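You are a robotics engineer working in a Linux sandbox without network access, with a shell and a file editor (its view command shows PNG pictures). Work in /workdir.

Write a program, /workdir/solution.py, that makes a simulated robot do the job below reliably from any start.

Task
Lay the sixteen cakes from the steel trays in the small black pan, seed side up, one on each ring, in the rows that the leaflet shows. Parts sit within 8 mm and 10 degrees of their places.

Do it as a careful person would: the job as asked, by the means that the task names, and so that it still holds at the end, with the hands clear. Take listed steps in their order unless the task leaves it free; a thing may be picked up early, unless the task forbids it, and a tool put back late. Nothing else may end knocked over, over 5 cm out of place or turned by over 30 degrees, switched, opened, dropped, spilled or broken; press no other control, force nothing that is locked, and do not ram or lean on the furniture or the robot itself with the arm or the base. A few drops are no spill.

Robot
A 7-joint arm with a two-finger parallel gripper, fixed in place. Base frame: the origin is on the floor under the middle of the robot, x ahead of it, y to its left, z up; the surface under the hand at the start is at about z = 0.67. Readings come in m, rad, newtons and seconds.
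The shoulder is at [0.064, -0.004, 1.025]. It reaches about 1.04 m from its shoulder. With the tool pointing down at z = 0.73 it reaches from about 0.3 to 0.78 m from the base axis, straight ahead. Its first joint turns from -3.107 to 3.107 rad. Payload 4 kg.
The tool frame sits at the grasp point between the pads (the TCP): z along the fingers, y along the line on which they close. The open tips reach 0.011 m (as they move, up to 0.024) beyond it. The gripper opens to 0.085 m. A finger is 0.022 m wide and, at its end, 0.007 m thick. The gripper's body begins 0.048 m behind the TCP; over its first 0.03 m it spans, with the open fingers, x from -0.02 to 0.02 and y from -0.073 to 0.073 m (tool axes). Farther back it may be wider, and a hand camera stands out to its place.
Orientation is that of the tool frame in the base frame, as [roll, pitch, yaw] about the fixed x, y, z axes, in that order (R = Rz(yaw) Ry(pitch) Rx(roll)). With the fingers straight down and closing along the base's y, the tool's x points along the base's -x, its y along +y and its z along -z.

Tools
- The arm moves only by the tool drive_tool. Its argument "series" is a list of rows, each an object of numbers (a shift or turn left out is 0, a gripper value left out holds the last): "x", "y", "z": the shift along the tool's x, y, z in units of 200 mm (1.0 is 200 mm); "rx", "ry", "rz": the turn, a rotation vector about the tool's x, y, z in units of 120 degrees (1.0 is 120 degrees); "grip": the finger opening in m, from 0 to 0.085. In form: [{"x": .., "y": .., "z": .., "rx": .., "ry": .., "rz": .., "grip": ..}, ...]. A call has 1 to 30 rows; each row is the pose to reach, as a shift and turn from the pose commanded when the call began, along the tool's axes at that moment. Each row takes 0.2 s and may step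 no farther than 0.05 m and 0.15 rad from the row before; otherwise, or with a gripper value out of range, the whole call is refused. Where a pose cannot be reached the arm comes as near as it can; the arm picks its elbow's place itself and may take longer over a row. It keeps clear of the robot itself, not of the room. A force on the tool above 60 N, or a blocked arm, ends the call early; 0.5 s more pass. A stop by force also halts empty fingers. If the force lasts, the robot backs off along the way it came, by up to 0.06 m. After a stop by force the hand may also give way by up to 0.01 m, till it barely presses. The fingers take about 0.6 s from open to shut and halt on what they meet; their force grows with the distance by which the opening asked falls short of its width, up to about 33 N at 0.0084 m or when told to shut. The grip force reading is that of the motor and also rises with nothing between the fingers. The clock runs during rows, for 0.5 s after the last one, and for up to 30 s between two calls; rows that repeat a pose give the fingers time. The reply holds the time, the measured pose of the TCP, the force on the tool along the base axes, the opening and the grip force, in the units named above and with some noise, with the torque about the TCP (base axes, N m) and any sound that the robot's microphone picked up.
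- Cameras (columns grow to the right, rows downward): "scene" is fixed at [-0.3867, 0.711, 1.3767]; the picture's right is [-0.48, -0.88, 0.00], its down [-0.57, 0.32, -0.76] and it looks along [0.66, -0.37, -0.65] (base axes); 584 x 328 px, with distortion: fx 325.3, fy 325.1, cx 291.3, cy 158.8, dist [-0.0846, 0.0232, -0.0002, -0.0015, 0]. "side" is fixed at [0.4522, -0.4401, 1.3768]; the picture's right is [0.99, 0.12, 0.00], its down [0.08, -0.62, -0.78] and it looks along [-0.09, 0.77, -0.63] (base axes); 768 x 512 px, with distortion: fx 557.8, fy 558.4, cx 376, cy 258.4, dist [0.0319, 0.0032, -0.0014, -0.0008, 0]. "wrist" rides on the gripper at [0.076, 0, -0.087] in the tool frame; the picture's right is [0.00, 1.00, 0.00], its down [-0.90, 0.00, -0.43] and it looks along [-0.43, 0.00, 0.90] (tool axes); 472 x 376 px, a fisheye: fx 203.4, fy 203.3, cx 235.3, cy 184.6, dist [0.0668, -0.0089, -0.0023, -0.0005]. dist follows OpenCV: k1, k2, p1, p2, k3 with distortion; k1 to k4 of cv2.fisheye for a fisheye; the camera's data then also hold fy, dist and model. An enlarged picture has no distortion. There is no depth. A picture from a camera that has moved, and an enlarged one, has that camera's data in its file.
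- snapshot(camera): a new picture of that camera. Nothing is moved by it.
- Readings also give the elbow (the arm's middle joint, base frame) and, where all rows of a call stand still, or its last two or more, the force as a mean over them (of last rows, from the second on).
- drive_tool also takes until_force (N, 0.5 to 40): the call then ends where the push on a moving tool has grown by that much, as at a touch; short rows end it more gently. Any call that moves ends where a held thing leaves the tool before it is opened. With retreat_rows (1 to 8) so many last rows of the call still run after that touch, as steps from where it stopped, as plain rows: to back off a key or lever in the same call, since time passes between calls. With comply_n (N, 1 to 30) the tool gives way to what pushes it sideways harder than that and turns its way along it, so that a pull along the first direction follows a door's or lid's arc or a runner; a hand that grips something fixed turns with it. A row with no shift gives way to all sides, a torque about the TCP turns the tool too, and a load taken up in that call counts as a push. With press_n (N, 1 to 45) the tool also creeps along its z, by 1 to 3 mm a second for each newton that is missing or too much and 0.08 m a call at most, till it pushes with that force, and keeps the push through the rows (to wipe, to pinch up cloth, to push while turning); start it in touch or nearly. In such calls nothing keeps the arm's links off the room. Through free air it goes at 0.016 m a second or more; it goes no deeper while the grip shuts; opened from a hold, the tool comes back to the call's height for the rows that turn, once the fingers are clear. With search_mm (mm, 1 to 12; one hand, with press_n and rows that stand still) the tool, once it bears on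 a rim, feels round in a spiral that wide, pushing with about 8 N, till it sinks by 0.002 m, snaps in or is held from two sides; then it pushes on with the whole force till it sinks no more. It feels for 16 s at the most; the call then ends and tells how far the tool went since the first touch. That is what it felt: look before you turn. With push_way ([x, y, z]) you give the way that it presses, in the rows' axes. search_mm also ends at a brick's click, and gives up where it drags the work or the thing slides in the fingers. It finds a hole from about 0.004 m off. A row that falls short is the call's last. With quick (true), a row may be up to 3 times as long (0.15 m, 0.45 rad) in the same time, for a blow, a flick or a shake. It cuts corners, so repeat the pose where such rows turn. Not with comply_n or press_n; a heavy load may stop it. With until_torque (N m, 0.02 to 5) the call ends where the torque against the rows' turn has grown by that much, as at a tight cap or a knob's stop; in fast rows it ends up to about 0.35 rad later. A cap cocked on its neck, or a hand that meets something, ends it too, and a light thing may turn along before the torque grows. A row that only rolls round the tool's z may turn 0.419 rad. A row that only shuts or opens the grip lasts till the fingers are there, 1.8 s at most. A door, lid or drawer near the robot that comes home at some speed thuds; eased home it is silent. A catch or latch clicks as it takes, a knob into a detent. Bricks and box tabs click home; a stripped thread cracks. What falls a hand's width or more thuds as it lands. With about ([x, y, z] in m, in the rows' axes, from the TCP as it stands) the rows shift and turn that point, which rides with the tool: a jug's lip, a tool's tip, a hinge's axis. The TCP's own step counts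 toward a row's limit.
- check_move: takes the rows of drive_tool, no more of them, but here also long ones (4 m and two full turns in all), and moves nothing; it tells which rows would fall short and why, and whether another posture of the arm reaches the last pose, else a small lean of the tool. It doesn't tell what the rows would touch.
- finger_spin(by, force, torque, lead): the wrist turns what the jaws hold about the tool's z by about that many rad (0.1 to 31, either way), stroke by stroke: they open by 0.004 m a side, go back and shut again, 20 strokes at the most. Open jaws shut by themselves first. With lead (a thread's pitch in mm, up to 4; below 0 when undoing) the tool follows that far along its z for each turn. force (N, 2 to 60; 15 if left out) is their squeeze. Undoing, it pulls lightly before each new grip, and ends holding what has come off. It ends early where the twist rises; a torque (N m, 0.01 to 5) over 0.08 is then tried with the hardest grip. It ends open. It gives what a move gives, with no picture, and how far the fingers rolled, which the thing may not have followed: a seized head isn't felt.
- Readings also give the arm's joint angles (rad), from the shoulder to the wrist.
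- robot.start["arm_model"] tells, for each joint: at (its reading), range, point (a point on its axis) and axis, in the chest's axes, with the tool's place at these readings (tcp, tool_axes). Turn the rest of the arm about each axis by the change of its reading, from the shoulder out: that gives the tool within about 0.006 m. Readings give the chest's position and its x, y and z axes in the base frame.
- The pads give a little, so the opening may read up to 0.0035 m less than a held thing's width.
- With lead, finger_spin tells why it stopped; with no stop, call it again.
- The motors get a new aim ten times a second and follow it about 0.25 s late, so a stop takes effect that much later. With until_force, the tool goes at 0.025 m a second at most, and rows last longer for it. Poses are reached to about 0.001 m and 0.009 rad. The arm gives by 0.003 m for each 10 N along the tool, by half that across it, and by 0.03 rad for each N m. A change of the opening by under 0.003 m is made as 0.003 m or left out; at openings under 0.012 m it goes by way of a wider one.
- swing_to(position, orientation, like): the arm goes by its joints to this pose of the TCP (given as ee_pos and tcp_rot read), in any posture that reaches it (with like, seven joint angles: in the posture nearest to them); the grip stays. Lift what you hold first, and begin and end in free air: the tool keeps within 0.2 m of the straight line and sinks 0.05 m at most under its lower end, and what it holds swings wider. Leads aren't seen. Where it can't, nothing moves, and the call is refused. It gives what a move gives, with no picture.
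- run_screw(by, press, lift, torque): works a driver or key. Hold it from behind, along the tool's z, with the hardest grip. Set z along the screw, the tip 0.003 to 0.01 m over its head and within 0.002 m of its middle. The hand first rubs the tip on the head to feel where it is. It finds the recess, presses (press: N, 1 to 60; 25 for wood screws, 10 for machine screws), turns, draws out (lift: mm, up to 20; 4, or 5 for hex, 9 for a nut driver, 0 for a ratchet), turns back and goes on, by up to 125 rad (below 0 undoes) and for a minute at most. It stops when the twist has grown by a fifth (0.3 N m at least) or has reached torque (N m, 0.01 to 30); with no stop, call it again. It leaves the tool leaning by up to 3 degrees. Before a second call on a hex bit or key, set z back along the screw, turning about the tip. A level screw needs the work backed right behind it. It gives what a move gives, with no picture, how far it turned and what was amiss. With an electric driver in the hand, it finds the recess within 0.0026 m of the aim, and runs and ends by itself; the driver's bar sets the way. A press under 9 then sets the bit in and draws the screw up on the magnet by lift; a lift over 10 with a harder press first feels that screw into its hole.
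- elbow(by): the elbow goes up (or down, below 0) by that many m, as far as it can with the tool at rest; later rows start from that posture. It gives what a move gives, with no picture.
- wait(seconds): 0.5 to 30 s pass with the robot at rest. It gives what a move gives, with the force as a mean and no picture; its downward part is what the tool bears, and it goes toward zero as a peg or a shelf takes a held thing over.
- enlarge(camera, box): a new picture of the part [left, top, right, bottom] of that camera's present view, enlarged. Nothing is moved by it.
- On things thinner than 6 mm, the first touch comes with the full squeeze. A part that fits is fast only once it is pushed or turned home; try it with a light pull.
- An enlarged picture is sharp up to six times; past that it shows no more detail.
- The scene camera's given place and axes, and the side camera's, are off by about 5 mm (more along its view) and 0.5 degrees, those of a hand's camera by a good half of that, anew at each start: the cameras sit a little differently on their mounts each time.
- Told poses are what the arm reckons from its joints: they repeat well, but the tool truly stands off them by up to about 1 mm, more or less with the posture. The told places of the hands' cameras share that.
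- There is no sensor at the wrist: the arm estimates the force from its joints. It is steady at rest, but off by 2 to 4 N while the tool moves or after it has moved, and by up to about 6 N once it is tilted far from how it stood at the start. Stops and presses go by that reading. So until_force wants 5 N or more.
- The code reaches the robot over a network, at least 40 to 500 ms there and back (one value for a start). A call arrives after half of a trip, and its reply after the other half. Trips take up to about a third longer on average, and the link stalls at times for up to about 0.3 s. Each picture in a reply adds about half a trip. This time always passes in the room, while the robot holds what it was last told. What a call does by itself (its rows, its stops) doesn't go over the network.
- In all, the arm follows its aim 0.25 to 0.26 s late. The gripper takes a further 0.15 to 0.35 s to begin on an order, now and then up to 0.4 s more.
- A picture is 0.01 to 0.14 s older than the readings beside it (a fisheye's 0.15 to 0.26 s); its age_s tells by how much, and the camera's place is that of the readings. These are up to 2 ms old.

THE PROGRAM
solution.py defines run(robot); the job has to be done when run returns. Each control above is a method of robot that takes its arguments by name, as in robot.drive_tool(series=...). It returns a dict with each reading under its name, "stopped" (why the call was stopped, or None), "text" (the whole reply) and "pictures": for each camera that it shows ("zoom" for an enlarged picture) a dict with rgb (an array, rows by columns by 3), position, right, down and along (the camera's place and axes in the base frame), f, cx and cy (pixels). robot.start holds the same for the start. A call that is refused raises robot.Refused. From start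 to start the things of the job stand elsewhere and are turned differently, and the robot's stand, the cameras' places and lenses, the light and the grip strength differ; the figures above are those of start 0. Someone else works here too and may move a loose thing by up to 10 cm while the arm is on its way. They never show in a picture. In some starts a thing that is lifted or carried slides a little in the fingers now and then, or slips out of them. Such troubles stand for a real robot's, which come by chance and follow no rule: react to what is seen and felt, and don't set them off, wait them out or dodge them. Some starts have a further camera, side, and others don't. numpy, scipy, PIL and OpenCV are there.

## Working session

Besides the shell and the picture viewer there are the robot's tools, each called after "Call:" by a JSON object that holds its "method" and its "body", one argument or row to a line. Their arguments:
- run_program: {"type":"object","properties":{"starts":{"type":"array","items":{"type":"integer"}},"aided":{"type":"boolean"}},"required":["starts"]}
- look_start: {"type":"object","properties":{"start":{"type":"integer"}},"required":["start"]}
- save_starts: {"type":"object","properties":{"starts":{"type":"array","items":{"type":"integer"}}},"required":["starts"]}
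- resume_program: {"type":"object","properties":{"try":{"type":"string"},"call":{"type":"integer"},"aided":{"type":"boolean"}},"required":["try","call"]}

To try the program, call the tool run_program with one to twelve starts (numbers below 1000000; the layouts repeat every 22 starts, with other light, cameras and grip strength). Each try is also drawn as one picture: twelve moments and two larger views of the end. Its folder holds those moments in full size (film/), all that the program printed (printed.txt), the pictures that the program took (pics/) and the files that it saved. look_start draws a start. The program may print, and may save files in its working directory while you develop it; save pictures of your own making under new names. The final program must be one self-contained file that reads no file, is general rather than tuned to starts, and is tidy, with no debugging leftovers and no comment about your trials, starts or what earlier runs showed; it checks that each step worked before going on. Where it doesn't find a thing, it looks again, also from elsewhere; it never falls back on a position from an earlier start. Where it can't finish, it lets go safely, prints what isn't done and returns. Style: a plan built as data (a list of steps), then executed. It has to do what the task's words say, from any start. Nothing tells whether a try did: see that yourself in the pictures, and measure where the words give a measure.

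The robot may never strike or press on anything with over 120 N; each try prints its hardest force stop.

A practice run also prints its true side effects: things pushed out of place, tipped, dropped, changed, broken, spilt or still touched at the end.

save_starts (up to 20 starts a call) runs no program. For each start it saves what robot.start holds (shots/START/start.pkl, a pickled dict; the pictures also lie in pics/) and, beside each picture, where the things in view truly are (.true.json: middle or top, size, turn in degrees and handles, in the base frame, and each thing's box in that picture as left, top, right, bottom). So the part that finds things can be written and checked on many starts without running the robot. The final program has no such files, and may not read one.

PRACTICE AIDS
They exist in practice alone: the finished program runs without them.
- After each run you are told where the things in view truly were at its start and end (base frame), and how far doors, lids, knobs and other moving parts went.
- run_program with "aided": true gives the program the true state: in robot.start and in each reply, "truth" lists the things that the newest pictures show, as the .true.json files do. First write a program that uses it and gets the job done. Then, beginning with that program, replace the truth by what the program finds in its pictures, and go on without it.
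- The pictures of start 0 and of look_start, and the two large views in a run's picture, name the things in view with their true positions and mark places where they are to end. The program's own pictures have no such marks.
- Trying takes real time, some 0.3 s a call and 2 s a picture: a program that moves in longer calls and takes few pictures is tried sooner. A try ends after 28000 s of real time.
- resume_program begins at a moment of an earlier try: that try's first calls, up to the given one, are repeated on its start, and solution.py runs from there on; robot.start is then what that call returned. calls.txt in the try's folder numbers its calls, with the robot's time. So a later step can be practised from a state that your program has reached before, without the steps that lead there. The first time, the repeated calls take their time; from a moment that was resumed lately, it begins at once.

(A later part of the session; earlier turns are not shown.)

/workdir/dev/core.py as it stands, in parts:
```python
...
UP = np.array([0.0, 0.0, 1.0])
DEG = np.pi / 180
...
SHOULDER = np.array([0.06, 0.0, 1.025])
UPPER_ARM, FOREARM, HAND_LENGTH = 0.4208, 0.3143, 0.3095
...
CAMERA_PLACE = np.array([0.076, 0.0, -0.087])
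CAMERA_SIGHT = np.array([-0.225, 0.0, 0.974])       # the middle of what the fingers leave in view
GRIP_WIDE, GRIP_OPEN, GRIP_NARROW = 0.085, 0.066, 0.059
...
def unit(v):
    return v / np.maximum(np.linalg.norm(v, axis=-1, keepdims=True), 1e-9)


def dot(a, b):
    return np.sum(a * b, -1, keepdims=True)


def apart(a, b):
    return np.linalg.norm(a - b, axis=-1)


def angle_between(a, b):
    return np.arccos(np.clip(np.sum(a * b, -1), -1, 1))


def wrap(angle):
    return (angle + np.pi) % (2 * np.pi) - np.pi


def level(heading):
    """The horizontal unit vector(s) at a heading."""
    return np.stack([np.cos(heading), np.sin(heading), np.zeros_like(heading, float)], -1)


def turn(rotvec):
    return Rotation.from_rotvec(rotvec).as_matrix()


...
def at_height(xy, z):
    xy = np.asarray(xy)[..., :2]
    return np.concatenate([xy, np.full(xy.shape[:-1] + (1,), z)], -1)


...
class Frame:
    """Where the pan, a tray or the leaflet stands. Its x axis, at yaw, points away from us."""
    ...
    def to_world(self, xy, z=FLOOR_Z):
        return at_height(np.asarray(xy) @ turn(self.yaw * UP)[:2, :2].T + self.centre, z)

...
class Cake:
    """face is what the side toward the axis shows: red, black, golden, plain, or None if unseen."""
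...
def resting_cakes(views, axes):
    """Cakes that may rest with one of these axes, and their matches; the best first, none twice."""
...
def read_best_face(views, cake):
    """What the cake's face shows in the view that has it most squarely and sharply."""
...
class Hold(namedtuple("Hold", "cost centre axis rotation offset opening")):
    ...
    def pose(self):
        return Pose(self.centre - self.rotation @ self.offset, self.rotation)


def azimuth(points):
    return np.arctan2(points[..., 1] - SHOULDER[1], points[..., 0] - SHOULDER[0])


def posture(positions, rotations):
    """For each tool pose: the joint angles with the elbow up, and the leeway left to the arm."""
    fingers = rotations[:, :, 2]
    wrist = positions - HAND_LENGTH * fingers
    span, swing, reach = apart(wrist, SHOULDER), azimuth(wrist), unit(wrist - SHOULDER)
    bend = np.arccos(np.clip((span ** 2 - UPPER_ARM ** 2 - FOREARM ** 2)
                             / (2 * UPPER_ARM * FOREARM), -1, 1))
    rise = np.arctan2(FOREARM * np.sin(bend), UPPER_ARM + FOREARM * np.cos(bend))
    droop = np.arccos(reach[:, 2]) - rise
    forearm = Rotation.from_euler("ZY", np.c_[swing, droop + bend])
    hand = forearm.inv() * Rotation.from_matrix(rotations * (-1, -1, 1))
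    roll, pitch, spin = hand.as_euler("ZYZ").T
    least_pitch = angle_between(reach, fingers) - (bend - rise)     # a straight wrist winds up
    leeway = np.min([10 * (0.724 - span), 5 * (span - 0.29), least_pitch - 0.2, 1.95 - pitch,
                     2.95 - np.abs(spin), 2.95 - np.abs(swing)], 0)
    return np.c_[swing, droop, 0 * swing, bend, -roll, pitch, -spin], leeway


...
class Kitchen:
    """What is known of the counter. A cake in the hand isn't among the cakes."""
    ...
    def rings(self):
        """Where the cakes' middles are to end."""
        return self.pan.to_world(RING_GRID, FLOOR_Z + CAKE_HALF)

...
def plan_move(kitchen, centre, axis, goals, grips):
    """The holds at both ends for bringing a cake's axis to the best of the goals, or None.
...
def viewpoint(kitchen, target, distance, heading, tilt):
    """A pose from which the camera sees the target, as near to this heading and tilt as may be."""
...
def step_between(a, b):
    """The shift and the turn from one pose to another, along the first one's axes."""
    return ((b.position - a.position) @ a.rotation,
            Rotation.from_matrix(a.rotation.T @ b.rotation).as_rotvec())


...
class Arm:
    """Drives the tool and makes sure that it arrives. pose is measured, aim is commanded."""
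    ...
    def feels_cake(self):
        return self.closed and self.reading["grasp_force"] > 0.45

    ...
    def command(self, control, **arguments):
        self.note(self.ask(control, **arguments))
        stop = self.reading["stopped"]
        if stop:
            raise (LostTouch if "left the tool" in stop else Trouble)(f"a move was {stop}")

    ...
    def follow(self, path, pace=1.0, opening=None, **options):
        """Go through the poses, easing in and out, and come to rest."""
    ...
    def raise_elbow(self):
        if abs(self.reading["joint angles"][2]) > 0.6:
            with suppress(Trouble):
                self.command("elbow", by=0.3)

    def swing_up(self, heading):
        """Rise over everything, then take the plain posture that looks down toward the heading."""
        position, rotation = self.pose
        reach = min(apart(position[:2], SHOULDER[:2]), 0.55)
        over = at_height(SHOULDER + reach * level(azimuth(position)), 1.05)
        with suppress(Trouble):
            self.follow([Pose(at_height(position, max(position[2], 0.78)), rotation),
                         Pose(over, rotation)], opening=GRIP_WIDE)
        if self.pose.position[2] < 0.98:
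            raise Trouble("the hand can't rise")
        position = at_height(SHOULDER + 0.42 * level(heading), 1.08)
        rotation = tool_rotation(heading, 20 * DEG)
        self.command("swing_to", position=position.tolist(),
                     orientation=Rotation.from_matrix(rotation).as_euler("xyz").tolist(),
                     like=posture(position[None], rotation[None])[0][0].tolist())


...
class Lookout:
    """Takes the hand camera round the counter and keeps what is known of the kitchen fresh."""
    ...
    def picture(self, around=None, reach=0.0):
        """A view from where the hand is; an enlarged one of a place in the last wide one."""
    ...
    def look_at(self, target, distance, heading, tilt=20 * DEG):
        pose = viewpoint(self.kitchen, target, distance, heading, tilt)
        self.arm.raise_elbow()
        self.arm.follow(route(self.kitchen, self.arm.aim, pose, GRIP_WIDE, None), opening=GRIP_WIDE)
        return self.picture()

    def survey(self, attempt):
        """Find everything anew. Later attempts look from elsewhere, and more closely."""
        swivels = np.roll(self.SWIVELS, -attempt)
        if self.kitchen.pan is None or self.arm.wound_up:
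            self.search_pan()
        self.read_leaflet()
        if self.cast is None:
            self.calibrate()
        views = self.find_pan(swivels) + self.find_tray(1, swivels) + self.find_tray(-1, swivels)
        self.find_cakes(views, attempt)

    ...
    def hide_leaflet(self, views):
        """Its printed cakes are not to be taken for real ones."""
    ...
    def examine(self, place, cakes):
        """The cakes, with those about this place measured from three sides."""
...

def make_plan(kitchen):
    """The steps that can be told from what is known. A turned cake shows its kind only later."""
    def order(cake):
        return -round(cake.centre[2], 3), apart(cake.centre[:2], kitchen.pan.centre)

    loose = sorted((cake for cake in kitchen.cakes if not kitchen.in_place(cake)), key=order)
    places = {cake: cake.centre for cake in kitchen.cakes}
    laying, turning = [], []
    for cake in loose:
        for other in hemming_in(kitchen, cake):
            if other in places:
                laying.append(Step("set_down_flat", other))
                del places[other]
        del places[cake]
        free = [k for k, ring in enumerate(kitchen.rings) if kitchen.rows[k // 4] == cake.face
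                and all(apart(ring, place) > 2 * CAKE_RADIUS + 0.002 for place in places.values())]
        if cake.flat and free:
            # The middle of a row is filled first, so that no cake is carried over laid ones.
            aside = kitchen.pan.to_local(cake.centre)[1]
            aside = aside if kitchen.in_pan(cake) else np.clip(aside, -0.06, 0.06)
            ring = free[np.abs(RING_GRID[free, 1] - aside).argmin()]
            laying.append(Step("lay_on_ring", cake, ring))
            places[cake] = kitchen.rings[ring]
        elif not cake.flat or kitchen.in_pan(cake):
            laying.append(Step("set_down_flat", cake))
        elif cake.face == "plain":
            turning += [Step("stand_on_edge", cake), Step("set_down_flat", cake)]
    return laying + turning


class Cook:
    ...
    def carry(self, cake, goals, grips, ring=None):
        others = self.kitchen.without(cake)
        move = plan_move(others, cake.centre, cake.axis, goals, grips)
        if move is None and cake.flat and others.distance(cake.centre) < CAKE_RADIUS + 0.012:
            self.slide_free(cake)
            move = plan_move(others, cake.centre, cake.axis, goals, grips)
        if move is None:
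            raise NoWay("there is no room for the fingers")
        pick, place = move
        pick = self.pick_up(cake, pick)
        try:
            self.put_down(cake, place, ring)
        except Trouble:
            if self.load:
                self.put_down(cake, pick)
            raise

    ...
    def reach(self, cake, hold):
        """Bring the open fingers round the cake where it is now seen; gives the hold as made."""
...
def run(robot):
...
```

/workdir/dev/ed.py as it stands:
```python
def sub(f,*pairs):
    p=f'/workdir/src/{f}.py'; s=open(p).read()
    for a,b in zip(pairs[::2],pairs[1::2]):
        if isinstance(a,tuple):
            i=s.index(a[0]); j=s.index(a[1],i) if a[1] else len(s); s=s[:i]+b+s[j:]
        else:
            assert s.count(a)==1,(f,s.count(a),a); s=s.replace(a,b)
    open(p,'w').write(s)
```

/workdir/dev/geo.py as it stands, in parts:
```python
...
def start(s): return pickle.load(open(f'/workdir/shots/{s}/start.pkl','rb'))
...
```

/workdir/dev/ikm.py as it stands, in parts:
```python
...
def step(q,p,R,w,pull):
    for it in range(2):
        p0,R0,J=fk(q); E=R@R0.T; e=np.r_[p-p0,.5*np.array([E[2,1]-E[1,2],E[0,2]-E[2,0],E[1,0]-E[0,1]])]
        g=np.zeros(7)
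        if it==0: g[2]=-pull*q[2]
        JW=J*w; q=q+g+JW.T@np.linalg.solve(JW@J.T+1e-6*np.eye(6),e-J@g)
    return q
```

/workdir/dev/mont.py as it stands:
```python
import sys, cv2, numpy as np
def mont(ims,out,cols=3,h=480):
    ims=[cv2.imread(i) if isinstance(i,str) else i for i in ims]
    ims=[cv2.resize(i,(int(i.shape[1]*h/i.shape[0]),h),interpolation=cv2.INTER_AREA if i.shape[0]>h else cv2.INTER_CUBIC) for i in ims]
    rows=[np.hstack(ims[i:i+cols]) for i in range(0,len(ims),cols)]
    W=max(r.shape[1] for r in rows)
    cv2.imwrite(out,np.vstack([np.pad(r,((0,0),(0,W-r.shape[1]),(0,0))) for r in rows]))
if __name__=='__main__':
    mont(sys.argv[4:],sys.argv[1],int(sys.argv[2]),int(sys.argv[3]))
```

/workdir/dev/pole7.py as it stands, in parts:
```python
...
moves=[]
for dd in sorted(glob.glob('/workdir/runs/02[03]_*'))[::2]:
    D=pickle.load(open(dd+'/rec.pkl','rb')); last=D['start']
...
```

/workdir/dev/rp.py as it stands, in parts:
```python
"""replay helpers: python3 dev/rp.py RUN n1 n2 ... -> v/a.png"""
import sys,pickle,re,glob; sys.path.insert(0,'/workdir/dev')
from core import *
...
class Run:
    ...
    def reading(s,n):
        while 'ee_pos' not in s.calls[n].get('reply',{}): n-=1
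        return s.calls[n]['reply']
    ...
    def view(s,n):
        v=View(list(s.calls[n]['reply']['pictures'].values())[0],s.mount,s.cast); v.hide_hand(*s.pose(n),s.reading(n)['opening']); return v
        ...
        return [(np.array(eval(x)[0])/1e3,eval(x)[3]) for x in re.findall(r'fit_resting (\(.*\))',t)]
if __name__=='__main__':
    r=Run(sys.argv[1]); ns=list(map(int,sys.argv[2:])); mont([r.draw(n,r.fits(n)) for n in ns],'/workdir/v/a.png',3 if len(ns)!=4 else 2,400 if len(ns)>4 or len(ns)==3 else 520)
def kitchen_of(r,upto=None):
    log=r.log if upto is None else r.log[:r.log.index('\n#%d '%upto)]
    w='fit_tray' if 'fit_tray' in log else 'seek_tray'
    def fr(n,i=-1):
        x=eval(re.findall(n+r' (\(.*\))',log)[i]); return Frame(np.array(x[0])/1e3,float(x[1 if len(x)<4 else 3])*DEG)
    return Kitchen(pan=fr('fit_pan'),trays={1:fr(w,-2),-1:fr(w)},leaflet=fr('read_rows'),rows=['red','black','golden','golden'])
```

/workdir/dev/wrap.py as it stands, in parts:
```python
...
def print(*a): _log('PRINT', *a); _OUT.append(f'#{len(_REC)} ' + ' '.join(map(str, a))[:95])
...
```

```bash
cd /workdir/dev && cat > mk_k.py <<'EOF'
from rp import *
import os
from multiprocessing import Pool
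def one(d):
    r=Run(os.path.basename(d))
    n0=int(re.findall(r'^#(\d+)',r.log[:r.log.index('make_plan')],re.M)[-1])
    k=kitchen_of(r,n0+1); ns=[n for n in r.pics if n<=n0]; z=[n for n in ns if r.calls[n]['name']=='enlarge'][0]
    views=[r.view(n) for n in ns if n>=z-1]; L=Lookout(None,k); L.hide_leaflet(views)
    cakes=list(resting_cakes(views,[UP]))[:16]
    fr=lambda f:(f.centre,f.yaw)
    return d[-3:],dict(pan=fr(k.pan),leaflet=fr(k.leaflet),trays={s:fr(t) for s,t in k.trays.items()},cakes=[(c.centre,read_best_face(views,c)) for c in cakes],q=r.start['joint angles'])
with Pool(2) as P: K=dict(P.map(one,sorted(glob.glob('/workdir/runs/02[03]_*'))))
pickle.dump(K,open('kitchens.pkl','wb'))
for n,k in K.items(): print(n,''.join((f or '?')[0] for _,f in k['cakes']),'%.2f'%max(azimuth(c) for c,_ in k['cakes']),end=' | ')
EOF
OMP_NUM_THREADS=1 python3 mk_k.py
cat > jobsim.py <<'EOF'
"""whole job with ideal perception and the min-norm elbow: jobsim.py [turn] [names]"""
import sys,pickle,inspect,time; sys.path.insert(0,'/workdir/dev')
import core, ikm
from core import *
from multiprocessing import Pool
np.set_printoptions(suppress=True,linewidth=200,precision=2)
KS=pickle.load(open('/workdir/dev/kitchens.pkl','rb'))
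def gap(q):
    a=min(2.2-q[0],np.pi/2); along,across,er=.209*np.cos(a),.209*np.sin(a),UPPER_ARM*np.sin(q[1])
    return min(across-.065,np.hypot(max(er-along,0),across)-.108)
class Fake:
    class Refused(Exception): pass
    def __init__(s,q,seed): s.q=np.array(q); s.o=.085; s.log=[]; s.t=0; s.rnd=np.random.default_rng(seed); s.start=s.reply(); s.zmin=9
    def reply(s):
        p,R,_=ikm.fk(s.q); return {'ee_pos':p,'tcp_rot':Rotation.from_matrix(R).as_euler('xyz'),'joint angles':s.q.copy(),'opening':s.o,'grasp_force':2,'stopped':None}
    def drive_tool(s,series,**k):
        p,R,_=ikm.fk(s.q); g=[]
        for r in series:
            s.o=r.get('grip',s.o); P,RR=p+R@[r['x'],r['y'],r['z']]*.2,R@turn(np.array([r['rx'],r['ry'],r['rz']])*120*DEG)
            s.q=ikm.step(s.q,P,RR,np.ones(7),.002); g.append(gap(s.q)); s.t+=.2; s.zmin=min(s.zmin,1.025+UPPER_ARM*np.cos(s.q[1]))
        f=sys._getframe(); names=[]
        while f: names.append(f.f_code.co_name); f=f.f_back
        s.t+=.6; s.log.append((min(g),g[-1],'/'.join(n for n in names[::-1] if n in('calibrate','read_leaflet','find_pan','find_tray','examine','swing_up','lay_on_ring','stand_on_edge','set_down_flat','pick_up','put_down','hover')),s.q.copy())); return s.reply()
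    def elbow(s,by):
        p,R,_=ikm.fk(s.q); az=posture(p[None],R[None])[0][0,0]; off=lambda q:UPPER_ARM*np.sin(q[1])*np.sin(q[0]-az); want=s.rnd.uniform(.025,.055)
        for _ in range(200):
            if abs(off(s.q))<want: break
            n=np.linalg.svd(ikm.fk(s.q)[2])[2][-1]*.04; s.q=ikm.step(min((s.q+n,s.q-n),key=lambda q:abs(q[2])),p,R,np.ones(7),0)
        s.t+=2; return s.reply()
    def swing_to(s,position,orientation,like):
        s.q=np.array(like)
        for _ in range(3): s.q=ikm.step(s.q,np.array(position),Rotation.from_euler('xyz',orientation).as_matrix(),np.ones(7),0)
        return s.reply()
class NoView:
    cast=0; origin=np.zeros(3)
    def without(s,c): return s
def one(a):
    name,rot,seed=a; d=KS[name]; T=turn(rot*UP); F=lambda f:Frame(T[:2,:2]@f[0],f[1]+rot)
    pan,leaf,trays=F(d['pan']),F(d['leaflet']),{s:F(t) for s,t in d['trays'].items()}; cakes=[Cake(T@c,UP,f) for c,f in d['cakes']]
    need=['red']*4+['black']*4+['golden']*8
    for c in cakes:
        if c.face!='plain': need.remove(c.face)
    np.random.default_rng(seed).shuffle(need)
    def find_cakes(s,views,attempt):
        for c in cakes:
            if c.face is None and c.flat: c.face=need.pop()
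        s.kitchen.cakes=list(cakes)
        if EXAMINE: 
            for c in cakes: s.examine(c.centre,[])
    Lookout.picture=lambda *a:NoView(); Lookout.find_cakes=find_cakes; core.cakes_near=lambda *a:[]
    core.seek_pan=lambda *a:(pan,1); core.fit_pan=lambda *a:pan; core.fit_mount=lambda *a:np.zeros(6); core.read_rows=lambda *a:(leaf,['red','black','golden','golden'])
    core.seek_tray=lambda v,p,s:trays[s]; core.fit_tray=lambda v,t:t; core.fit_resting=lambda v,c,a,s:(c,a,1); core.fit_held=lambda v,c,*a:(c,1); core.likely_places=lambda *a:[]
    out=[]; core.print=lambda s:out.append(s[:60]); r=Fake(d['q'],seed); moves=[]
    def pm(*a):
        m=plan_move(*a); moves.append(m); return m
    core.plan_move=pm; t=time.process_time(); core.run(r)
    return name,r.log,out,r.t,r.zmin,[m and [(h.cost,h.centre,h.rotation,h.opening) for h in m] for m in moves],time.process_time()-t
EXAMINE=False
if __name__=='__main__':
    rot=float(sys.argv[1]); seed=int(sys.argv[2]); names=sys.argv[3:] or list(KS)
    with Pool(2) as P: res=P.map(one,[(n,rot,seed) for n in names])
    pickle.dump(res,open('jobsim.pkl','wb'))
    for name,log,out,t,z,moves,cpu in res:
        by={}
        for g,e,w,q in log:
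            if g<.025 and g<by.get(w,(9,))[0] and ('hover' in w or '/' not in w): by[w]=(g,e)
        print(name,'t %.0f cpu %.0f z %.2f'%(t,cpu,z),'min %.0f'%(1e3*min(l[0] for l in log)),' '.join('%s:%.0f/%.0f'%(w.replace('/hover','').replace('_',''),g*1e3,e*1e3) for w,(g,e) in by.items()),[o for o in out if not o.startswith('Done')][:2] or '')
EOF
cp final_025.py core.py; time OMP_NUM_THREADS=1 python3 jobsim.py 0 0; cp jobsim.pkl jobsim_old.pkl
```

```text
100 brprpgrgpgrbgpgg 1.55 | 101 bprgbrpgrgrpggpg 1.72 | 102 bpgpgrbrgpgrggpr 1.62 | 103 bprrggpppgrggrbg 1.51 | 104 bppggrrggrggprpb 1.55 | 105 bprgpgrgrgpgbprg 1.42 | 106 bpgpprbgrrpgggrg 1.42 | 107 pbbpgrgprggrrgpg 0.11 | 108 bpgprgrgggrpgbpr 1.56 | 109 bpgpggpgprrrgbgr 1.44 | 110 bppgggprggrrrpgb 1.72 | 111 rbgppggrrpgpgbrg 1.43 | 112 bpprgprggggrpgbr 1.51 | 113 bprgrgrpbgprpggg 1.64 | 114 pbgppgrbpgrrgrgg 1.60 | 115 prbpggbggprrgpgr 1.44 | 116 pbgrrggpprrgpgbg 1.67 | 117 brgppgrpgbrgprgg 1.69 | 118 pbrprggrpgrgbpgg 1.43 | 119 bgppbrggpprggrrg 1.47 | 120 pgpbbggrrrgrgpgp 1.60 | 121 bprgpgprrbgpggrg 1.46 | 100 t 586 cpu 10 z 0.94 min -107 calibrate:8/8 standonedge/putdown:-107/-107 setdownflat/pickup:4/144 setdownflat/putdown:-58/-58 standonedge/pickup:16/144 findtray:-91/-91 
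101 t 577 cpu 10 z 0.96 min -71 calibrate:-42/-42 standonedge/putdown:-71/-69 setdownflat/pickup:-38/91 setdownflat/putdown:-23/-23 standonedge/pickup:-19/144 readleaflet:-20/-20 findtray:-46/144 
102 t 574 cpu 10 z 0.96 min -58 calibrate:-37/-37 standonedge/putdown:-58/-58 setdownflat/pickup:-20/107 setdownflat/putdown:-6/-6 standonedge/pickup:-4/144 findtray:-17/-15 
103 t 583 cpu 10 z 0.96 min -88 calibrate:-12/-12 standonedge/putdown:-87/-87 setdownflat/pickup:14/144 setdownflat/putdown:-85/-85 standonedge/pickup:21/144 findtray:16/16 
104 t 570 cpu 10 z 0.95 min -126 calibrate:-4/-4 standonedge/putdown:-48/-48 setdownflat/pickup:-126/-119 setdownflat/putdown:-40/-40 standonedge/pickup:-1/142 findtray:-3/-3 
105 t 573 cpu 9 z 0.94 min -34 setdownflat/putdown:-34/-34 standonedge/putdown:-25/-25 
106 t 592 cpu 9 z 0.95 min 16 setdownflat/pickup:16/16 
107 t 577 cpu 9 z 0.95 min 101  
108 t 573 cpu 8 z 0.94 min -55 calibrate:10/10 findpan:11/115 standonedge/putdown:-55/-55 setdownflat/pickup:-49/-49 setdownflat/putdown:-25/129 findtray:6/9 
109 t 573 cpu 9 z 0.97 min -64 calibrate:21/21 standonedge/putdown:-64/-64 setdownflat/pickup:19/143 
110 t 572 cpu 11 z 0.95 min -155 calibrate:-32/-32 findpan:11/120 standonedge/putdown:-84/-82 setdownflat/pickup:-155/-143 setdownflat/putdown:-88/-88 standonedge/pickup:-18/144 findtray:-6/-6 
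111 t 586 cpu 9 z 0.98 min -75 standonedge/putdown:-74/-74 setdownflat/pickup:13/13 
112 t 596 cpu 9 z 0.95 min -66 calibrate:15/15 standonedge/putdown:-66/-66 setdownflat/pickup:12/140 setdownflat/putdown:-61/-59 findtray:-30/-28 
113 t 561 cpu 9 z 0.96 min -51 calibrate:-11/-11 standonedge/putdown:-50/-50 setdownflat/pickup:-38/-38 standonedge/pickup:4/4 setdownflat/putdown:-35/118 findtray:-6/4 
114 t 592 cpu 11 z 0.95 min -113 calibrate:4/4 standonedge/putdown:-113/-113 setdownflat/pickup:-7/144 findtray:-6/-6 
115 t 608 cpu 9 z 0.94 min -55 setdownflat/putdown:-55/-55 standonedge/putdown:-8/-8 setdownflat/pickup:-2/124 findtray:-55/-54 
116 t 575 cpu 9 z 0.96 min -51 readleaflet:18/60 calibrate:-22/-21 standonedge/putdown:-50/-50 setdownflat/pickup:-46/-46 standonedge/pickup:-11/-11 setdownflat/putdown:-43/111 
117 t 581 cpu 10 z 0.95 min -122 calibrate:-25/-25 findpan:20/105 standonedge/putdown:-55/-53 setdownflat/pickup:-122/-102 setdownflat/putdown:-49/-49 standonedge/pickup:-21/144 findtray:-35/-26 
118 t 575 cpu 9 z 0.95 min -79 standonedge/putdown:-78/-78 setdownflat/pickup:11/129 findtray:-47/-47 
119 t 575 cpu 11 z 0.96 min -52 calibrate:-5/-5 setdownflat/putdown:-52/-52 standonedge/putdown:-26/-26 setdownflat/pickup:-23/119 
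120 t 596 cpu 9 z 0.95 min -147 calibrate:-24/-24 standonedge/putdown:-88/-87 setdownflat/pickup:-147/-141 setdownflat/putdown:-64/-64 standonedge/pickup:-6/134 findtray:-47/-47 
121 t 586 cpu 9 z 0.98 min -97 standonedge/putdown:-97/-97 setdownflat/pickup:17/144 
real	1m52.584s
user	3m25.259s
sys	0m3.103s
```

```bash
cd /workdir/dev && python3 - <<'EOF'
from ed import sub
sub('a_head','PAD_HALF = 0.011\n','''MAST_DISTANCE, MAST_AZIMUTH = 0.209, 2.2    # of the pole on the robot's stand, from the shoulder
MAST_TO_ARM, MAST_TO_ELBOW = 0.065, 0.108   # from middle to middle, where they would meet
PAD_HALF = 0.011
''')
sub('e_plan',('def strain(','@lru_cache'),'''def mast_gap(joints, drift):
    """The room between the arm and the mast once the elbow has drifted so far to the left."""
    out = UPPER_ARM * np.sin(joints[:, 1])
    angle = MAST_AZIMUTH - joints[:, 0] - np.arctan2(drift, np.maximum(out, MAST_DISTANCE))
    along, across, _ = MAST_DISTANCE * level(np.minimum(angle, np.pi / 2)).T
    return np.minimum(across - MAST_TO_ARM,
                      np.hypot(np.maximum(out - along, 0), across) - MAST_TO_ELBOW)


def strain(positions, rotations):
    """How awkward each tool pose is for the arm; infinite where it is out of reach."""
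    joints, leeway = posture(positions, rotations)
    rightward = dot(rotations[:, :, 2], level(joints[:, 0] - np.pi / 2))[:, 0]
    gap = mast_gap(joints, 0.05 + 0.2 * np.maximum(rightward, 0))
    return np.where(leeway < 0, np.inf,
                    2 * np.maximum(1 - leeway / 0.4, 0) ** 2 + 0.15 * joints[:, 6] ** 2
                    + 5 * np.maximum(1 - gap / 0.05, 0) ** 2)


''')
EOF
cat ../src/*.py > core.py; time OMP_NUM_THREADS=1 python3 jobsim.py 0 0
```

```text
100 t 567 cpu 10 z 0.95 min 28  
101 t 576 cpu 10 z 0.97 min 31  
102 t 567 cpu 10 z 0.93 min 42  
103 t 587 cpu 9 z 0.96 min 35  
104 t 562 cpu 10 z 0.96 min 22 findtray:22/43 
105 t 561 cpu 9 z 1.00 min 46  
106 t 587 cpu 9 z 0.95 min 48  
107 t 577 cpu 9 z 0.95 min 101  
108 t 589 cpu 9 z 0.96 min 48  
109 t 568 cpu 10 z 0.94 min 43  
110 t 580 cpu 11 z 1.02 min 24 findpan:24/85 
111 t 577 cpu 9 z 0.98 min 40  
112 t 557 cpu 9 z 0.99 min 55  
113 t 559 cpu 9 z 1.00 min 44  
114 t 583 cpu 11 z 1.01 min 35  
115 t 598 cpu 9 z 0.96 min 45  
116 t 587 cpu 9 z 0.99 min 18 readleaflet:18/88 
117 t 585 cpu 10 z 0.95 min 33  
118 t 567 cpu 10 z 0.95 min 56  
119 t 574 cpu 11 z 0.98 min 27  
120 t 570 cpu 10 z 0.94 min 17 findtray:17/49 
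121 t 577 cpu 9 z 0.97 min 44  
real	1m55.332s
user	3m27.854s
sys	0m3.467s
```

```bash
cd /workdir/dev && cp jobsim.pkl jobsim_new.pkl && cat > cmpj.py <<'EOF'
from jobsim import *
from collections import Counter
for f in ('jobsim_old.pkl','jobsim_new.pkl'):
    res=pickle.load(open(f,'rb')); H=[h for r in res for m in r[5] if m for h in m]
    print(f,'none',sum(m is None for r in res for m in r[5]),'narrow',sum(h[3]<.06 for h in H),'tilts',sorted(Counter(int(round(np.arccos(-h[2][2,2])/DEG)) for h in H).items()),'cost',np.percentile([h[0] for h in H],[50,90,99,100]))
    P=np.array([h[1] for h in H]); R=np.array([h[2] for h in H]); print('  leeway',np.percentile(posture(P-.015*R[:,:,2],R)[1],[0,1,5,25]))
for n,d in KS.items():
    k=Kitchen(pan=Frame(*d['pan']),leaflet=Frame(*d['leaflet']),trays={s:Frame(*t) for s,t in d['trays'].items()}); o=[]
    t=k.trays[1]; pan=k.pan
    for tg,di,h,ti in [(t.to_world((0,0)),.35,t.yaw,20),(pan.to_world((.29,.05)),.47,pan.yaw,40),(pan.to_world((-.03,0)),.34,pan.yaw,15)]+[(pan.to_world((0,0)),di,pan.yaw+s*DEG,ti) for di,s,ti in ((0.33,0,20),(0.26,75,0),(0.2,0,0),(0.26,-75,0),(0.24,-60,35))]:
        p=viewpoint(k,tg,di,h,ti*DEG); o.append('%4.0f/%3.0f'%(wrap(np.arctan2(p.rotation[1,0],p.rotation[0,0])-h)/DEG,np.arcsin(p.rotation[2,0])/DEG-ti))
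    print(n,*o)
EOF
python3 cmpj.py; for a in "0.12 1" "-0.15 2"; do echo == $a; OMP_NUM_THREADS=1 python3 jobsim.py $a | awk '$9<25 || NF>9'; done
```

```text
jobsim_old.pkl none 0 narrow 0 tilts [(0, 384), (10, 272), (20, 46), (35, 61), (38, 85), (42, 32), (48, 32), (52, 85), (55, 59)] cost [0.08 0.98 2.86 4.43]
  leeway [0.14 0.19 0.26 0.37]
jobsim_new.pkl none 0 narrow 0 tilts [(0, 366), (10, 288), (20, 48), (35, 56), (38, 86), (42, 36), (48, 36), (52, 86), (55, 54)] cost [0.1  1.19 3.51 5.16]
  leeway [0.12 0.19 0.26 0.37]
100   60/ -0    0/-10    0/ -0    0/ -5    0/  0    0/  0    0/  0  -15/-10
101    0/-20   15/-10   15/ -0   15/ -5    0/  0    0/  0    0/  0  -15/-20
102    0/-15    0/-10    0/ -0    0/ -5    0/  0    0/  0    0/  0  -15/-15
103   60/ -5    0/-10    0/ -0    0/ -5    0/  0    0/  0    0/  0  -15/-10
104    0/-15    0/ -5    0/ -0    0/ -5    0/  0    0/  0    0/  0    0/-10
105   45/ -5    0/ -5    0/ -0    0/ -5    0/  0    0/  0    0/  0  -15/ -5
106   45/ -5    0/ -5    0/ -0    0/ -5    0/  0    0/  0    0/  0  -15/ -5
107    0/ -0    0/ -5    0/ -0    0/ -5    0/  0    0/  0    0/  0    0/  0
108   45/ -5    0/ -5    0/ -0    0/ -5    0/  0    0/  0    0/  0    0/-15
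109   45/ -0    0/ -5    0/ -0    0/ -5    0/  0    0/  0    0/  0    0/-10
110    0/-20    0/-10    0/ -5    0/ -5    0/  0    0/  0    0/  0  -30/-15
111   45/ -5    0/ -5    0/ -0    0/ -5    0/  0    0/  0    0/  0  -15/ -5
112   45/ -5    0/ -5    0/ -0    0/ -5    0/  0    0/  0    0/  0    0/-10
113   60/ -5    0/-10    0/ -0    0/ -5    0/  0    0/  0    0/  0    0/-20
114   60/ -0    0/-10    0/ -5    0/ -5    0/  0    0/  0    0/  0  -30/-10
115   45/ -5    0/ -5    0/ -0    0/ -5    0/  0    0/  0    0/  0  -15/ -5
116   60/ -5    0/-10    0/ -0    0/ -5    0/  0    0/  0    0/  0    0/-20
117   60/-10   15/-10   15/ -0   15/ -5    0/  0    0/  0    0/  0  -15/-20
118   45/ -5    0/ -5    0/ -0    0/ -5    0/  0    0/  0    0/  0  -15/ -5
119   45/ -0    0/-10    0/ -5    0/ -5    0/  0    0/  0    0/  0  -30/ -5
120    0/-20    0/ -5    0/ -0    0/ -5    0/  0    0/  0    0/  0  -15/-15
121   45/ -5    0/ -5    0/ -0    0/ -5    0/  0    0/  0    0/  0  -15/ -5
== 0.12 1
104 t 570 cpu 10 z 0.93 min 4 findtray:4/34 
105 t 575 cpu 10 z 0.95 min 22 setdownflat/pickup:22/22 
109 t 569 cpu 9 z 0.96 min 11 standonedge/putdown:25/71 setdownflat/pickup:20/20 setdownflat/putdown:18/134 findtray:11/32 
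110 t 591 cpu 11 z 0.97 min 20 findpan:20/20 findtray:21/94 
116 t 576 cpu 10 z 0.99 min 18 readleaflet:18/93 standonedge/putdown:24/69 
119 t 587 cpu 11 z 0.94 min 24 calibrate:24/24 
120 t 571 cpu 10 z 0.96 min 12 findtray:12/39 
== -0.15 2
116 t 590 cpu 10 z 0.93 min 18 readleaflet:18/82 
```

```bash
cd /workdir/dev && python3 - <<'EOF'
from ed import sub
sub('f_arm','''        reach = min(apart(position[:2], SHOULDER[:2]), 0.55)
        over = at_height(SHOULDER + reach * level(azimuth(position)), 1.05)
''','''        here, heading = np.clip([azimuth(position), heading], -2.9, MAST_AZIMUTH - 0.8)
        reach = min(apart(position[:2], SHOULDER[:2]), 0.55)
        over = at_height(SHOULDER + reach * level(here), 1.05)
''')
sub('g_look','self.arm.swing_up(np.clip(ahead + swivel, -2.9, 2.9))','self.arm.swing_up(ahead + swivel)')
EOF
cat > exsim.py <<'EOF'
from jobsim import *
def ex(a):
    name,i=a; d=KS[name]
    k=Kitchen(pan=Frame(*d['pan']),leaflet=Frame(*d['leaflet']),trays={s:Frame(*t) for s,t in d['trays'].items()},cakes=[Cake(c,UP) for c,f in d['cakes']])
    places=[k.trays[1].to_world(x,.683) for x in((-.1,.04),(.1,.04),(0,-.04))]+[k.rings[0],k.rings[12]]
    r=Fake(d['q'],i); arm=Arm(r); L=Lookout(arm,k); seen=[]
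    def pic(s,around=None,reach=0):
        if around is not None: seen.append(unit(arm.pose.position+arm.pose.rotation@CAMERA_PLACE-around))
    Lookout.picture=pic; core.cakes_near=lambda *a:[]
    arm.swing_up(0); L.look_at(k.trays[-1].to_world((0,0)),.35,k.trays[-1].yaw); r.log.clear(); L.examine(places[i],[])
    return '%4.0f(%d %2.0f %2.0f)'%(1e3*min(l[0] for l in r.log),len(seen),min(angle_between(a,b) for a,b in combinations(seen,2))/DEG,max(angle_between(a,b) for a,b in combinations(seen,2))/DEG)
with Pool(2) as P:
    for n in ('100','101','105','110','113','117','120'): print(n,*P.map(ex,[(n,i) for i in range(5)]))
EOF
cp final_025.py core.py; OMP_NUM_THREADS=1 python3 exsim.py; cat ../src/*.py > core.py; echo; OMP_NUM_THREADS=1 python3 exsim.py
```

```text
100 -153(3 23 42)  -27(3 14 24)  -92(3 23 42)   14(3 15 23)  -85(3 26 46)
101 -140(3 18 34)  -23(3 12 21) -100(3 18 34)  -36(3 18 34) -114(3 23 38)
105 -122(3 23 42)  -32(3 17 33)  -56(3 23 42)   45(3 18 34)  -56(3 28 46)
110 -157(3 20 33)  -66(3 18 33) -110(3 20 33)  -49(3 20 33) -117(3 26 46)
113  -86(3 14 24)  -43(3 19 38)  -77(3 17 33)  -22(3 17 33) -104(3 23 42)
117 -130(3 18 34)  -48(3 15 29)  -69(3 14 24)  -35(3 18 34) -113(3 23 38)
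120 -140(3 23 42)  -64(3 18 33)  -89(3 20 33)  -35(3 23 44)  -97(3 26 46)

100   -1(3 19 31)   33(3  5 12)  -65(3  9 23)   14(3 15 23)  -66(3 20 39)
101   81(3 13 16)   71(3  9 15)   46(3 15 30)    6(3  8 19)   40(3 23 35)
105   31(3 21 31)   32(3  8 17)  -23(3  8 27)   45(3 18 34)  -51(3 23 42)
110   86(3 15 17)   66(3 15 21)   34(3 18 30)   -9(3  8 22)   35(3 27 36)
113   76(3 12 23)   47(3 10 22)   57(3 15 26)   26(3  7 19)  -73(3 14 25)
117   78(3 13 20)   50(3 15 19)   -5(3  6 12)    7(3  8 19)   41(3 23 35)
120   96(3 12 25)   35(3 15 17)  -24(3  4 17)   -3(3 15 34)  -85(3 20 39)
```

```bash
cd /workdir/dev && python3 - <<'EOF'
from ed import sub
sub('e_plan','def route(','''def viewpoints_round(kitchen, target):
    """Three poses from which the camera sees the target from sides as different as may be."""
    def spread(trio):
        return min(apart(a.rotation @ CAMERA_SIGHT, b.rotation @ CAMERA_SIGHT)
                   for a, b in combinations(trio, 2))

    poses = []
    for side in range(120, -121, -40):
        with suppress(Trouble):
            poses.append(viewpoint(kitchen, target, 0.31, azimuth(target) + side * DEG, 40 * DEG))
    return max(combinations(poses, 3), key=spread, default=[])


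def route(''')
sub('f_arm',('    def raise_elbow','    def swing_up'),'''    def travel(self, path, pace, opening):
        """Follow a route with the elbow raised.

        A turning hand drags the elbow sideways, so near the mast it is raised anew on the way.
        """
        near_mast = mast_gap(posture(*map(np.array, zip(*path)))[0], 0.2).min() < 0
        twist = sum(np.linalg.norm(step_between(a, b)[1]) for a, b in zip(path, path[1:]))
        for leg in np.array_split(range(len(path)), 1 + int(near_mast * twist / 1.2)):
            if not -0.6 < self.reading["joint angles"][2] < (0.4 if near_mast else 0.6):
                with suppress(Trouble):
                    self.command("elbow", by=0.3)
            self.follow([path[k] for k in leg], pace, opening)

''')
sub('g_look',('    def look_at(','    def survey'),'''    def look_from(self, pose):
        self.arm.travel(route(self.kitchen, self.arm.aim, pose, GRIP_WIDE, None), 1.0, GRIP_WIDE)
        return self.picture()

    def look_at(self, target, distance, heading, tilt=20 * DEG):
        return self.look_from(viewpoint(self.kitchen, target, distance, heading, tilt))

''','''        for side in (120, 0, -120):
            with suppress(Trouble):
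                self.look_at(place, 0.31, azimuth(place) + side * DEG, 40 * DEG)
''','''        for pose in viewpoints_round(self.kitchen, place):
            with suppress(Trouble):
                self.look_from(pose)
''')
sub('h_job','''        self.arm.raise_elbow()
        self.arm.follow(route(''','''        self.arm.travel(route(''')
EOF
cat ../src/*.py > core.py; OMP_NUM_THREADS=1 python3 exsim.py;  OMP_NUM_THREADS=1 python3 jobsim.py 0 0
```

```text
100   -4(3 21 33)   15(3 17 20)   52(3 21 23)   44(3 21 38)  -50(3 28 39)
101  -22(3 21 26)   45(3 15 28)   43(3 23 38)   28(3 17 27)   39(3 26 51)
105   22(3 23 42)   53(3 17 27)   21(3 21 26)   56(3 18 34)   10(3 28 39)
110  -45(3 20 26)   37(3 20 31)   21(3 21 38)  -23(3 20 34)   40(3 30 56)
113  -11(3 20 28)   48(3 10 22)   55(3 20 34)   58(3 17 27)  100(3 21 21)
117  -24(3 22 26)   50(3 15 19)   46(3 17 29)   29(3 17 27)   40(3 26 51)
120   96(3 21 28)   23(3 17 25)    6(3 17 23)   14(3 15 34)  -34(3 26 44)
100 t 581 cpu 9 z 0.95 min 27  
101 t 589 cpu 9 z 0.97 min 51  
102 t 574 cpu 9 z 0.93 min 34  
103 t 591 cpu 9 z 0.96 min 35  
104 t 564 cpu 9 z 0.96 min 35  
105 t 568 cpu 8 z 1.00 min 46  
106 t 599 cpu 8 z 0.95 min 48  
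107 t 577 cpu 8 z 0.95 min 101  
108 t 602 cpu 8 z 0.95 min 44  
109 t 578 cpu 9 z 0.98 min 56  
110 t 593 cpu 10 z 1.01 min 47  
111 t 584 cpu 8 z 0.97 min 45  
112 t 574 cpu 8 z 0.98 min 55  
113 t 560 cpu 8 z 1.01 min 50  
114 t 592 cpu 10 z 1.01 min 40  
115 t 609 cpu 8 z 0.96 min 45  
116 t 594 cpu 8 z 0.99 min 29  
117 t 595 cpu 9 z 0.95 min 43  
118 t 573 cpu 8 z 0.95 min 65  
119 t 581 cpu 10 z 0.97 min 27  
120 t 579 cpu 9 z 0.94 min 20 findtray:20/51 
121 t 585 cpu 8 z 0.97 min 44  
```

```bash
cd /workdir/dev && python3 - <<'EOF'
from ed import sub
sub('e_plan','+ 5 * np.maximum(1 - gap / 0.05, 0) ** 2)','+ 25 * np.maximum(1 - gap / 0.06, 0) ** 4)')
EOF
cat ../src/*.py > core.py; OMP_NUM_THREADS=1 python3 exsim.py;  OMP_NUM_THREADS=1 python3 jobsim.py 0 0 | awk '{printf "%s:%s ", $1,$9; for(i=10;i<=NF;i++) printf "%s ",$i}'; cp jobsim.pkl jobsim_new.pkl; echo; python3 cmpj.py | head -12; OMP_NUM_THREADS=1 python3 jobsim.py 0.12 1 | awk '$9<25 || NF>9'
```

```text
100  -13(3 26 30)   24(3 17 26)   39(3 25 48)   44(3 21 38)  -39(3 28 49)
101  -22(3 21 26)   45(3 15 28)   44(3 21 37)   28(3 17 27)   39(3 26 51)
105   22(3 23 42)   53(3 17 27)   21(3 21 26)   56(3 18 34)   10(3 28 39)
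110  -45(3 20 26)   37(3 20 31)   22(3 23 35)  -23(3 20 34)   40(3 30 56)
113   67(3 17 30)   58(3 10 21)   55(3 20 34)   58(3 17 27)  100(3 21 21)
117  -12(3 23 31)   50(3 15 19)   46(3 17 29)   29(3 17 27)   40(3 26 51)
120   96(3 21 28)   23(3 17 25)    6(3 17 23)   14(3 15 34)  -13(3 26 43)
100:49 101:51 102:46 103:35 104:44 105:53 106:52 107:101 108:44 109:64 110:33 111:45 112:55 113:57 114:40 115:52 116:29 117:53 118:65 119:27 120:20 findtray:20/51 121:52 
jobsim_old.pkl none 0 narrow 0 tilts [(0, 384), (10, 272), (20, 46), (35, 61), (38, 85), (42, 32), (48, 32), (52, 85), (55, 59)] cost [0.08 0.98 2.86 4.43]
  leeway [0.14 0.19 0.26 0.37]
jobsim_new.pkl none 0 narrow 0 tilts [(0, 364), (10, 280), (20, 58), (35, 51), (38, 84), (42, 43), (48, 43), (52, 84), (55, 49)] cost [ 0.1   1.27  3.25 15.26]
  leeway [0.   0.11 0.24 0.36]
100   60/ -0    0/-10    0/ -0    0/ -5    0/  0    0/  0    0/  0  -15/-10
101   90/ -5   15/-10   15/ -0   15/ -5    0/  0    0/  0    0/  0    0/-25
102    0/-20    0/-10    0/ -0    0/ -5    0/  0    0/  0    0/  0  -15/-15
103   60/ -5    0/-10    0/ -0    0/ -5    0/  0    0/  0    0/  0  -15/-10
104    0/-15    0/ -5    0/ -0    0/ -5    0/  0    0/  0    0/  0    0/-15
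105   45/ -5    0/ -5    0/ -0    0/ -5    0/  0    0/  0    0/  0  -15/ -5
106   45/ -5    0/ -5    0/ -0    0/ -5    0/  0    0/  0    0/  0  -15/ -5
107    0/ -0    0/ -5    0/ -0    0/ -5    0/  0    0/  0    0/  0    0/  0
109 t 585 cpu 9 z 0.96 min 22 standonedge/putdown:22/25 
120 t 579 cpu 9 z 0.97 min 24 findtray:24/53 
```

```bash
cd /workdir/dev && python3 - <<'EOF'
from ed import sub
sub('e_plan','+ 25 * np.maximum(1 - gap / 0.06, 0) ** 4)','+ 5 * np.maximum(1 - gap / 0.05, 0) ** 2)')
EOF
cat ../src/*.py > core.py; cat > exsim2.py <<'EOF'
from jobsim import *
for name,i in (('110',0),('100',4),('110',3),('120',4)):
    d=KS[name]
    k=Kitchen(pan=Frame(*d['pan']),leaflet=Frame(*d['leaflet']),trays={s:Frame(*t) for s,t in d['trays'].items()},cakes=[Cake(c,UP) for c,f in d['cakes']])
    places=[k.trays[1].to_world(x,.683) for x in((-.1,.04),(.1,.04),(0,-.04))]+[k.rings[0],k.rings[12]]
    r=Fake(d['q'],i); arm=Arm(r); L=Lookout(arm,k)
    Lookout.picture=lambda s,a=None,b=0: a is None or r.log.append(None); core.cakes_near=lambda *a:[]
    arm.swing_up(0); L.look_at(k.trays[-1].to_world((0,0)),.35,k.trays[-1].yaw); r.log[:]=r.log[-1:]; L.examine(places[i],[]); print(name,i)
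    for l in r.log:
        if l: p,R,_=ikm.fk(l[3]); J=posture(p[None],R[None])[0]; print('  %4.0f %4.0f'%(l[0]*1e3,l[1]*1e3),l[3],'nominal %.2f %.0f'%(J[0,0],1e3*mast_gap(J,0)[0]))
        else: print('  pic')
EOF
python3 exsim2.py
```

```text
110 0
   101  138 [-0.16  0.31 -0.14  2.04 -0.37  0.56  1.03] nominal -0.04 137
   132  144 [ 0.61  0.87 -0.71  1.79 -0.3   0.63  1.81] nominal 1.06 125
  pic
    18   18 [ 1.59  0.53  0.24  1.94 -0.76  0.45  1.16] nominal 1.42 51
   -45  -30 [ 2.03  0.77  0.78  1.48 -0.57  1.08 -0.06] nominal 1.60 41
    19   48 [ 1.63  0.82  0.27  1.17 -0.45  1.32 -0.97] nominal 1.50 70
  pic
    41   41 [ 1.67  0.83  0.11  1.11 -0.1   1.31 -0.11] nominal 1.62 50
    42   76 [ 1.46  0.77 -0.23  1.26  0.09  1.09  1.01] nominal 1.58 56
    77   95 [ 1.33  1.   -0.53  0.9   0.22  1.47  2.1 ] nominal 1.52 66
  pic
100 4
   102  144 [-0.14  0.63 -0.17  1.5  -0.2   0.77  0.87] nominal -0.03 144
   144  144 [ 0.25  1.16 -0.77  1.06  0.2   1.62  2.27] nominal 0.55 144
  pic
   144  144 [-0.17  0.61 -0.32  2.2  -0.74  0.74  2.54] nominal 0.07 144
  pic
   144  144 [ 0.45  0.4  -0.15  2.18 -0.44  0.59  1.89] nominal 0.57 144
   111  111 [ 0.94  0.38  0.06  2.11 -0.26  0.59  1.19] nominal 0.90 117
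    26   26 [ 1.5   0.39  0.46  2.11 -0.27  0.5   0.02] nominal 1.16 79
   -50   -6 [ 1.91  0.96  1.05  1.44 -0.43  1.41 -2.02] nominal 1.39 87
  pic
110 3
   101  138 [-0.16  0.31 -0.14  2.04 -0.37  0.56  1.03] nominal -0.04 137
   139  144 [ 0.58  1.16 -0.61  0.73  0.09  1.6   2.04] nominal 0.76 142
  pic
   144  144 [ 0.29  0.75 -0.3   1.81 -0.75  0.78  2.19] nominal 0.49 144
  pic
   144  144 [ 0.55  0.69 -0.23  1.77 -0.69  0.72  1.93] nominal 0.71 143
    80   80 [ 1.29  0.54  0.25  1.9  -0.74  0.33  0.88] nominal 1.11 112
   -23   31 [ 1.72  1.22  1.26  0.78 -0.78  1.74 -1.9 ] nominal 1.39 86
  pic
120 4
   102  144 [-0.07  0.69 -0.21  1.37 -0.16  0.85  0.92] nominal 0.05 144
   144  144 [ 0.4   1.19 -0.78  0.98  0.21  1.66  2.26] nominal 0.69 144
  pic
   144  144 [ 0.08  0.53 -0.32  2.19 -0.72  0.7   2.37] nominal 0.33 144
  pic
    44   44 [ 1.39  0.37  0.44  2.21 -0.43  0.42  0.48] nominal 1.05 92
   -34  -33 [ 1.96  0.66  0.89  1.88 -0.43  0.78 -0.97] nominal 1.37 62
     3   28 [ 1.74  1.1   0.64  0.94 -0.19  1.72 -2.43] nominal 1.50 69
  pic
```

```bash
cd /workdir/dev && python3 - <<'EOF'
from ed import sub
sub('f_arm',('        near_mast = mast_gap','    def swing_up'),'''        joints = posture(*map(np.array, zip(*path)))[0]
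        near_mast = mast_gap(joints, 0.2).min() < 0
        drag = np.cumsum(np.maximum(-np.diff(joints[:, 6]), 0))
        marks = np.linspace(0, drag[-1], 2 + int(near_mast * drag[-1] / 0.9))[1:-1]
        ends = np.unique([0, *(np.searchsorted(drag, marks) + 1), len(path)])
        for first, last in zip(ends, ends[1:]):
            if not -0.6 < self.reading["joint angles"][2] < (0.4 if near_mast else 0.6):
                with suppress(Trouble):
                    self.command("elbow", by=0.3)
            self.follow(path[first:last], pace, opening)

''')
EOF
cat ../src/*.py > core.py; OMP_NUM_THREADS=1 python3 exsim.py;  OMP_NUM_THREADS=1 python3 jobsim.py 0 0 | awk '{printf "%s:%s(%s) ", $1,$9,$3; for(i=10;i<=NF;i++) printf "%s ",$i}'; cp jobsim.pkl jobsim_new.pkl; echo; python3 cmpj.py | head -4; OMP_NUM_THREADS=1 python3 jobsim.py 0.12 1 | awk '$9<25 || NF>9'
```

```text
100   -4(3 21 33)   15(3 17 20)   52(3 21 23)   44(3 21 38)  -40(3 28 39)
101  -32(3 21 26)   45(3 15 28)   43(3 23 38)   28(3 17 27)   40(3 26 51)
105   23(3 23 42)   53(3 17 27)   21(3 21 26)   64(3 18 34)   19(3 28 39)
110  -45(3 20 26)   37(3 20 31)   22(3 21 38)   11(3 20 34)   40(3 30 56)
113  -26(3 20 28)   48(3 10 22)   55(3 20 34)   59(3 17 27)  100(3 21 21)
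117  -32(3 22 26)   50(3 15 19)   46(3 17 29)   29(3 17 27)   41(3 26 51)
120   96(3 21 28)   31(3 17 25)    6(3 17 23)   27(3 15 34)  -22(3 26 44)
100:26(578) 101:51(588) 102:36(571) 103:35(588) 104:35(568) 105:46(564) 106:48(588) 107:101(577) 108:44(599) 109:56(574) 110:47(590) 111:45(580) 112:55(573) 113:50(569) 114:39(587) 115:45(605) 116:29(589) 117:43(592) 118:65(567) 119:27(576) 120:36(581) 121:44(579) 
jobsim_old.pkl none 0 narrow 0 tilts [(0, 384), (10, 272), (20, 46), (35, 61), (38, 85), (42, 32), (48, 32), (52, 85), (55, 59)] cost [0.08 0.98 2.86 4.43]
  leeway [0.14 0.19 0.26 0.37]
jobsim_new.pkl none 0 narrow 0 tilts [(0, 366), (10, 288), (20, 48), (35, 56), (38, 86), (42, 36), (48, 36), (52, 86), (55, 54)] cost [0.1  1.19 3.51 5.16]
  leeway [0.12 0.19 0.26 0.37]
105 t 589 cpu 10 z 0.95 min 22 setdownflat/pickup:22/22 
109 t 586 cpu 10 z 0.96 min 23 standonedge/putdown:23/23 
119 t 605 cpu 11 z 0.94 min 21 setdownflat/pickup:21/21 
120 t 577 cpu 10 z 0.96 min 12 findtray:12/39 
```

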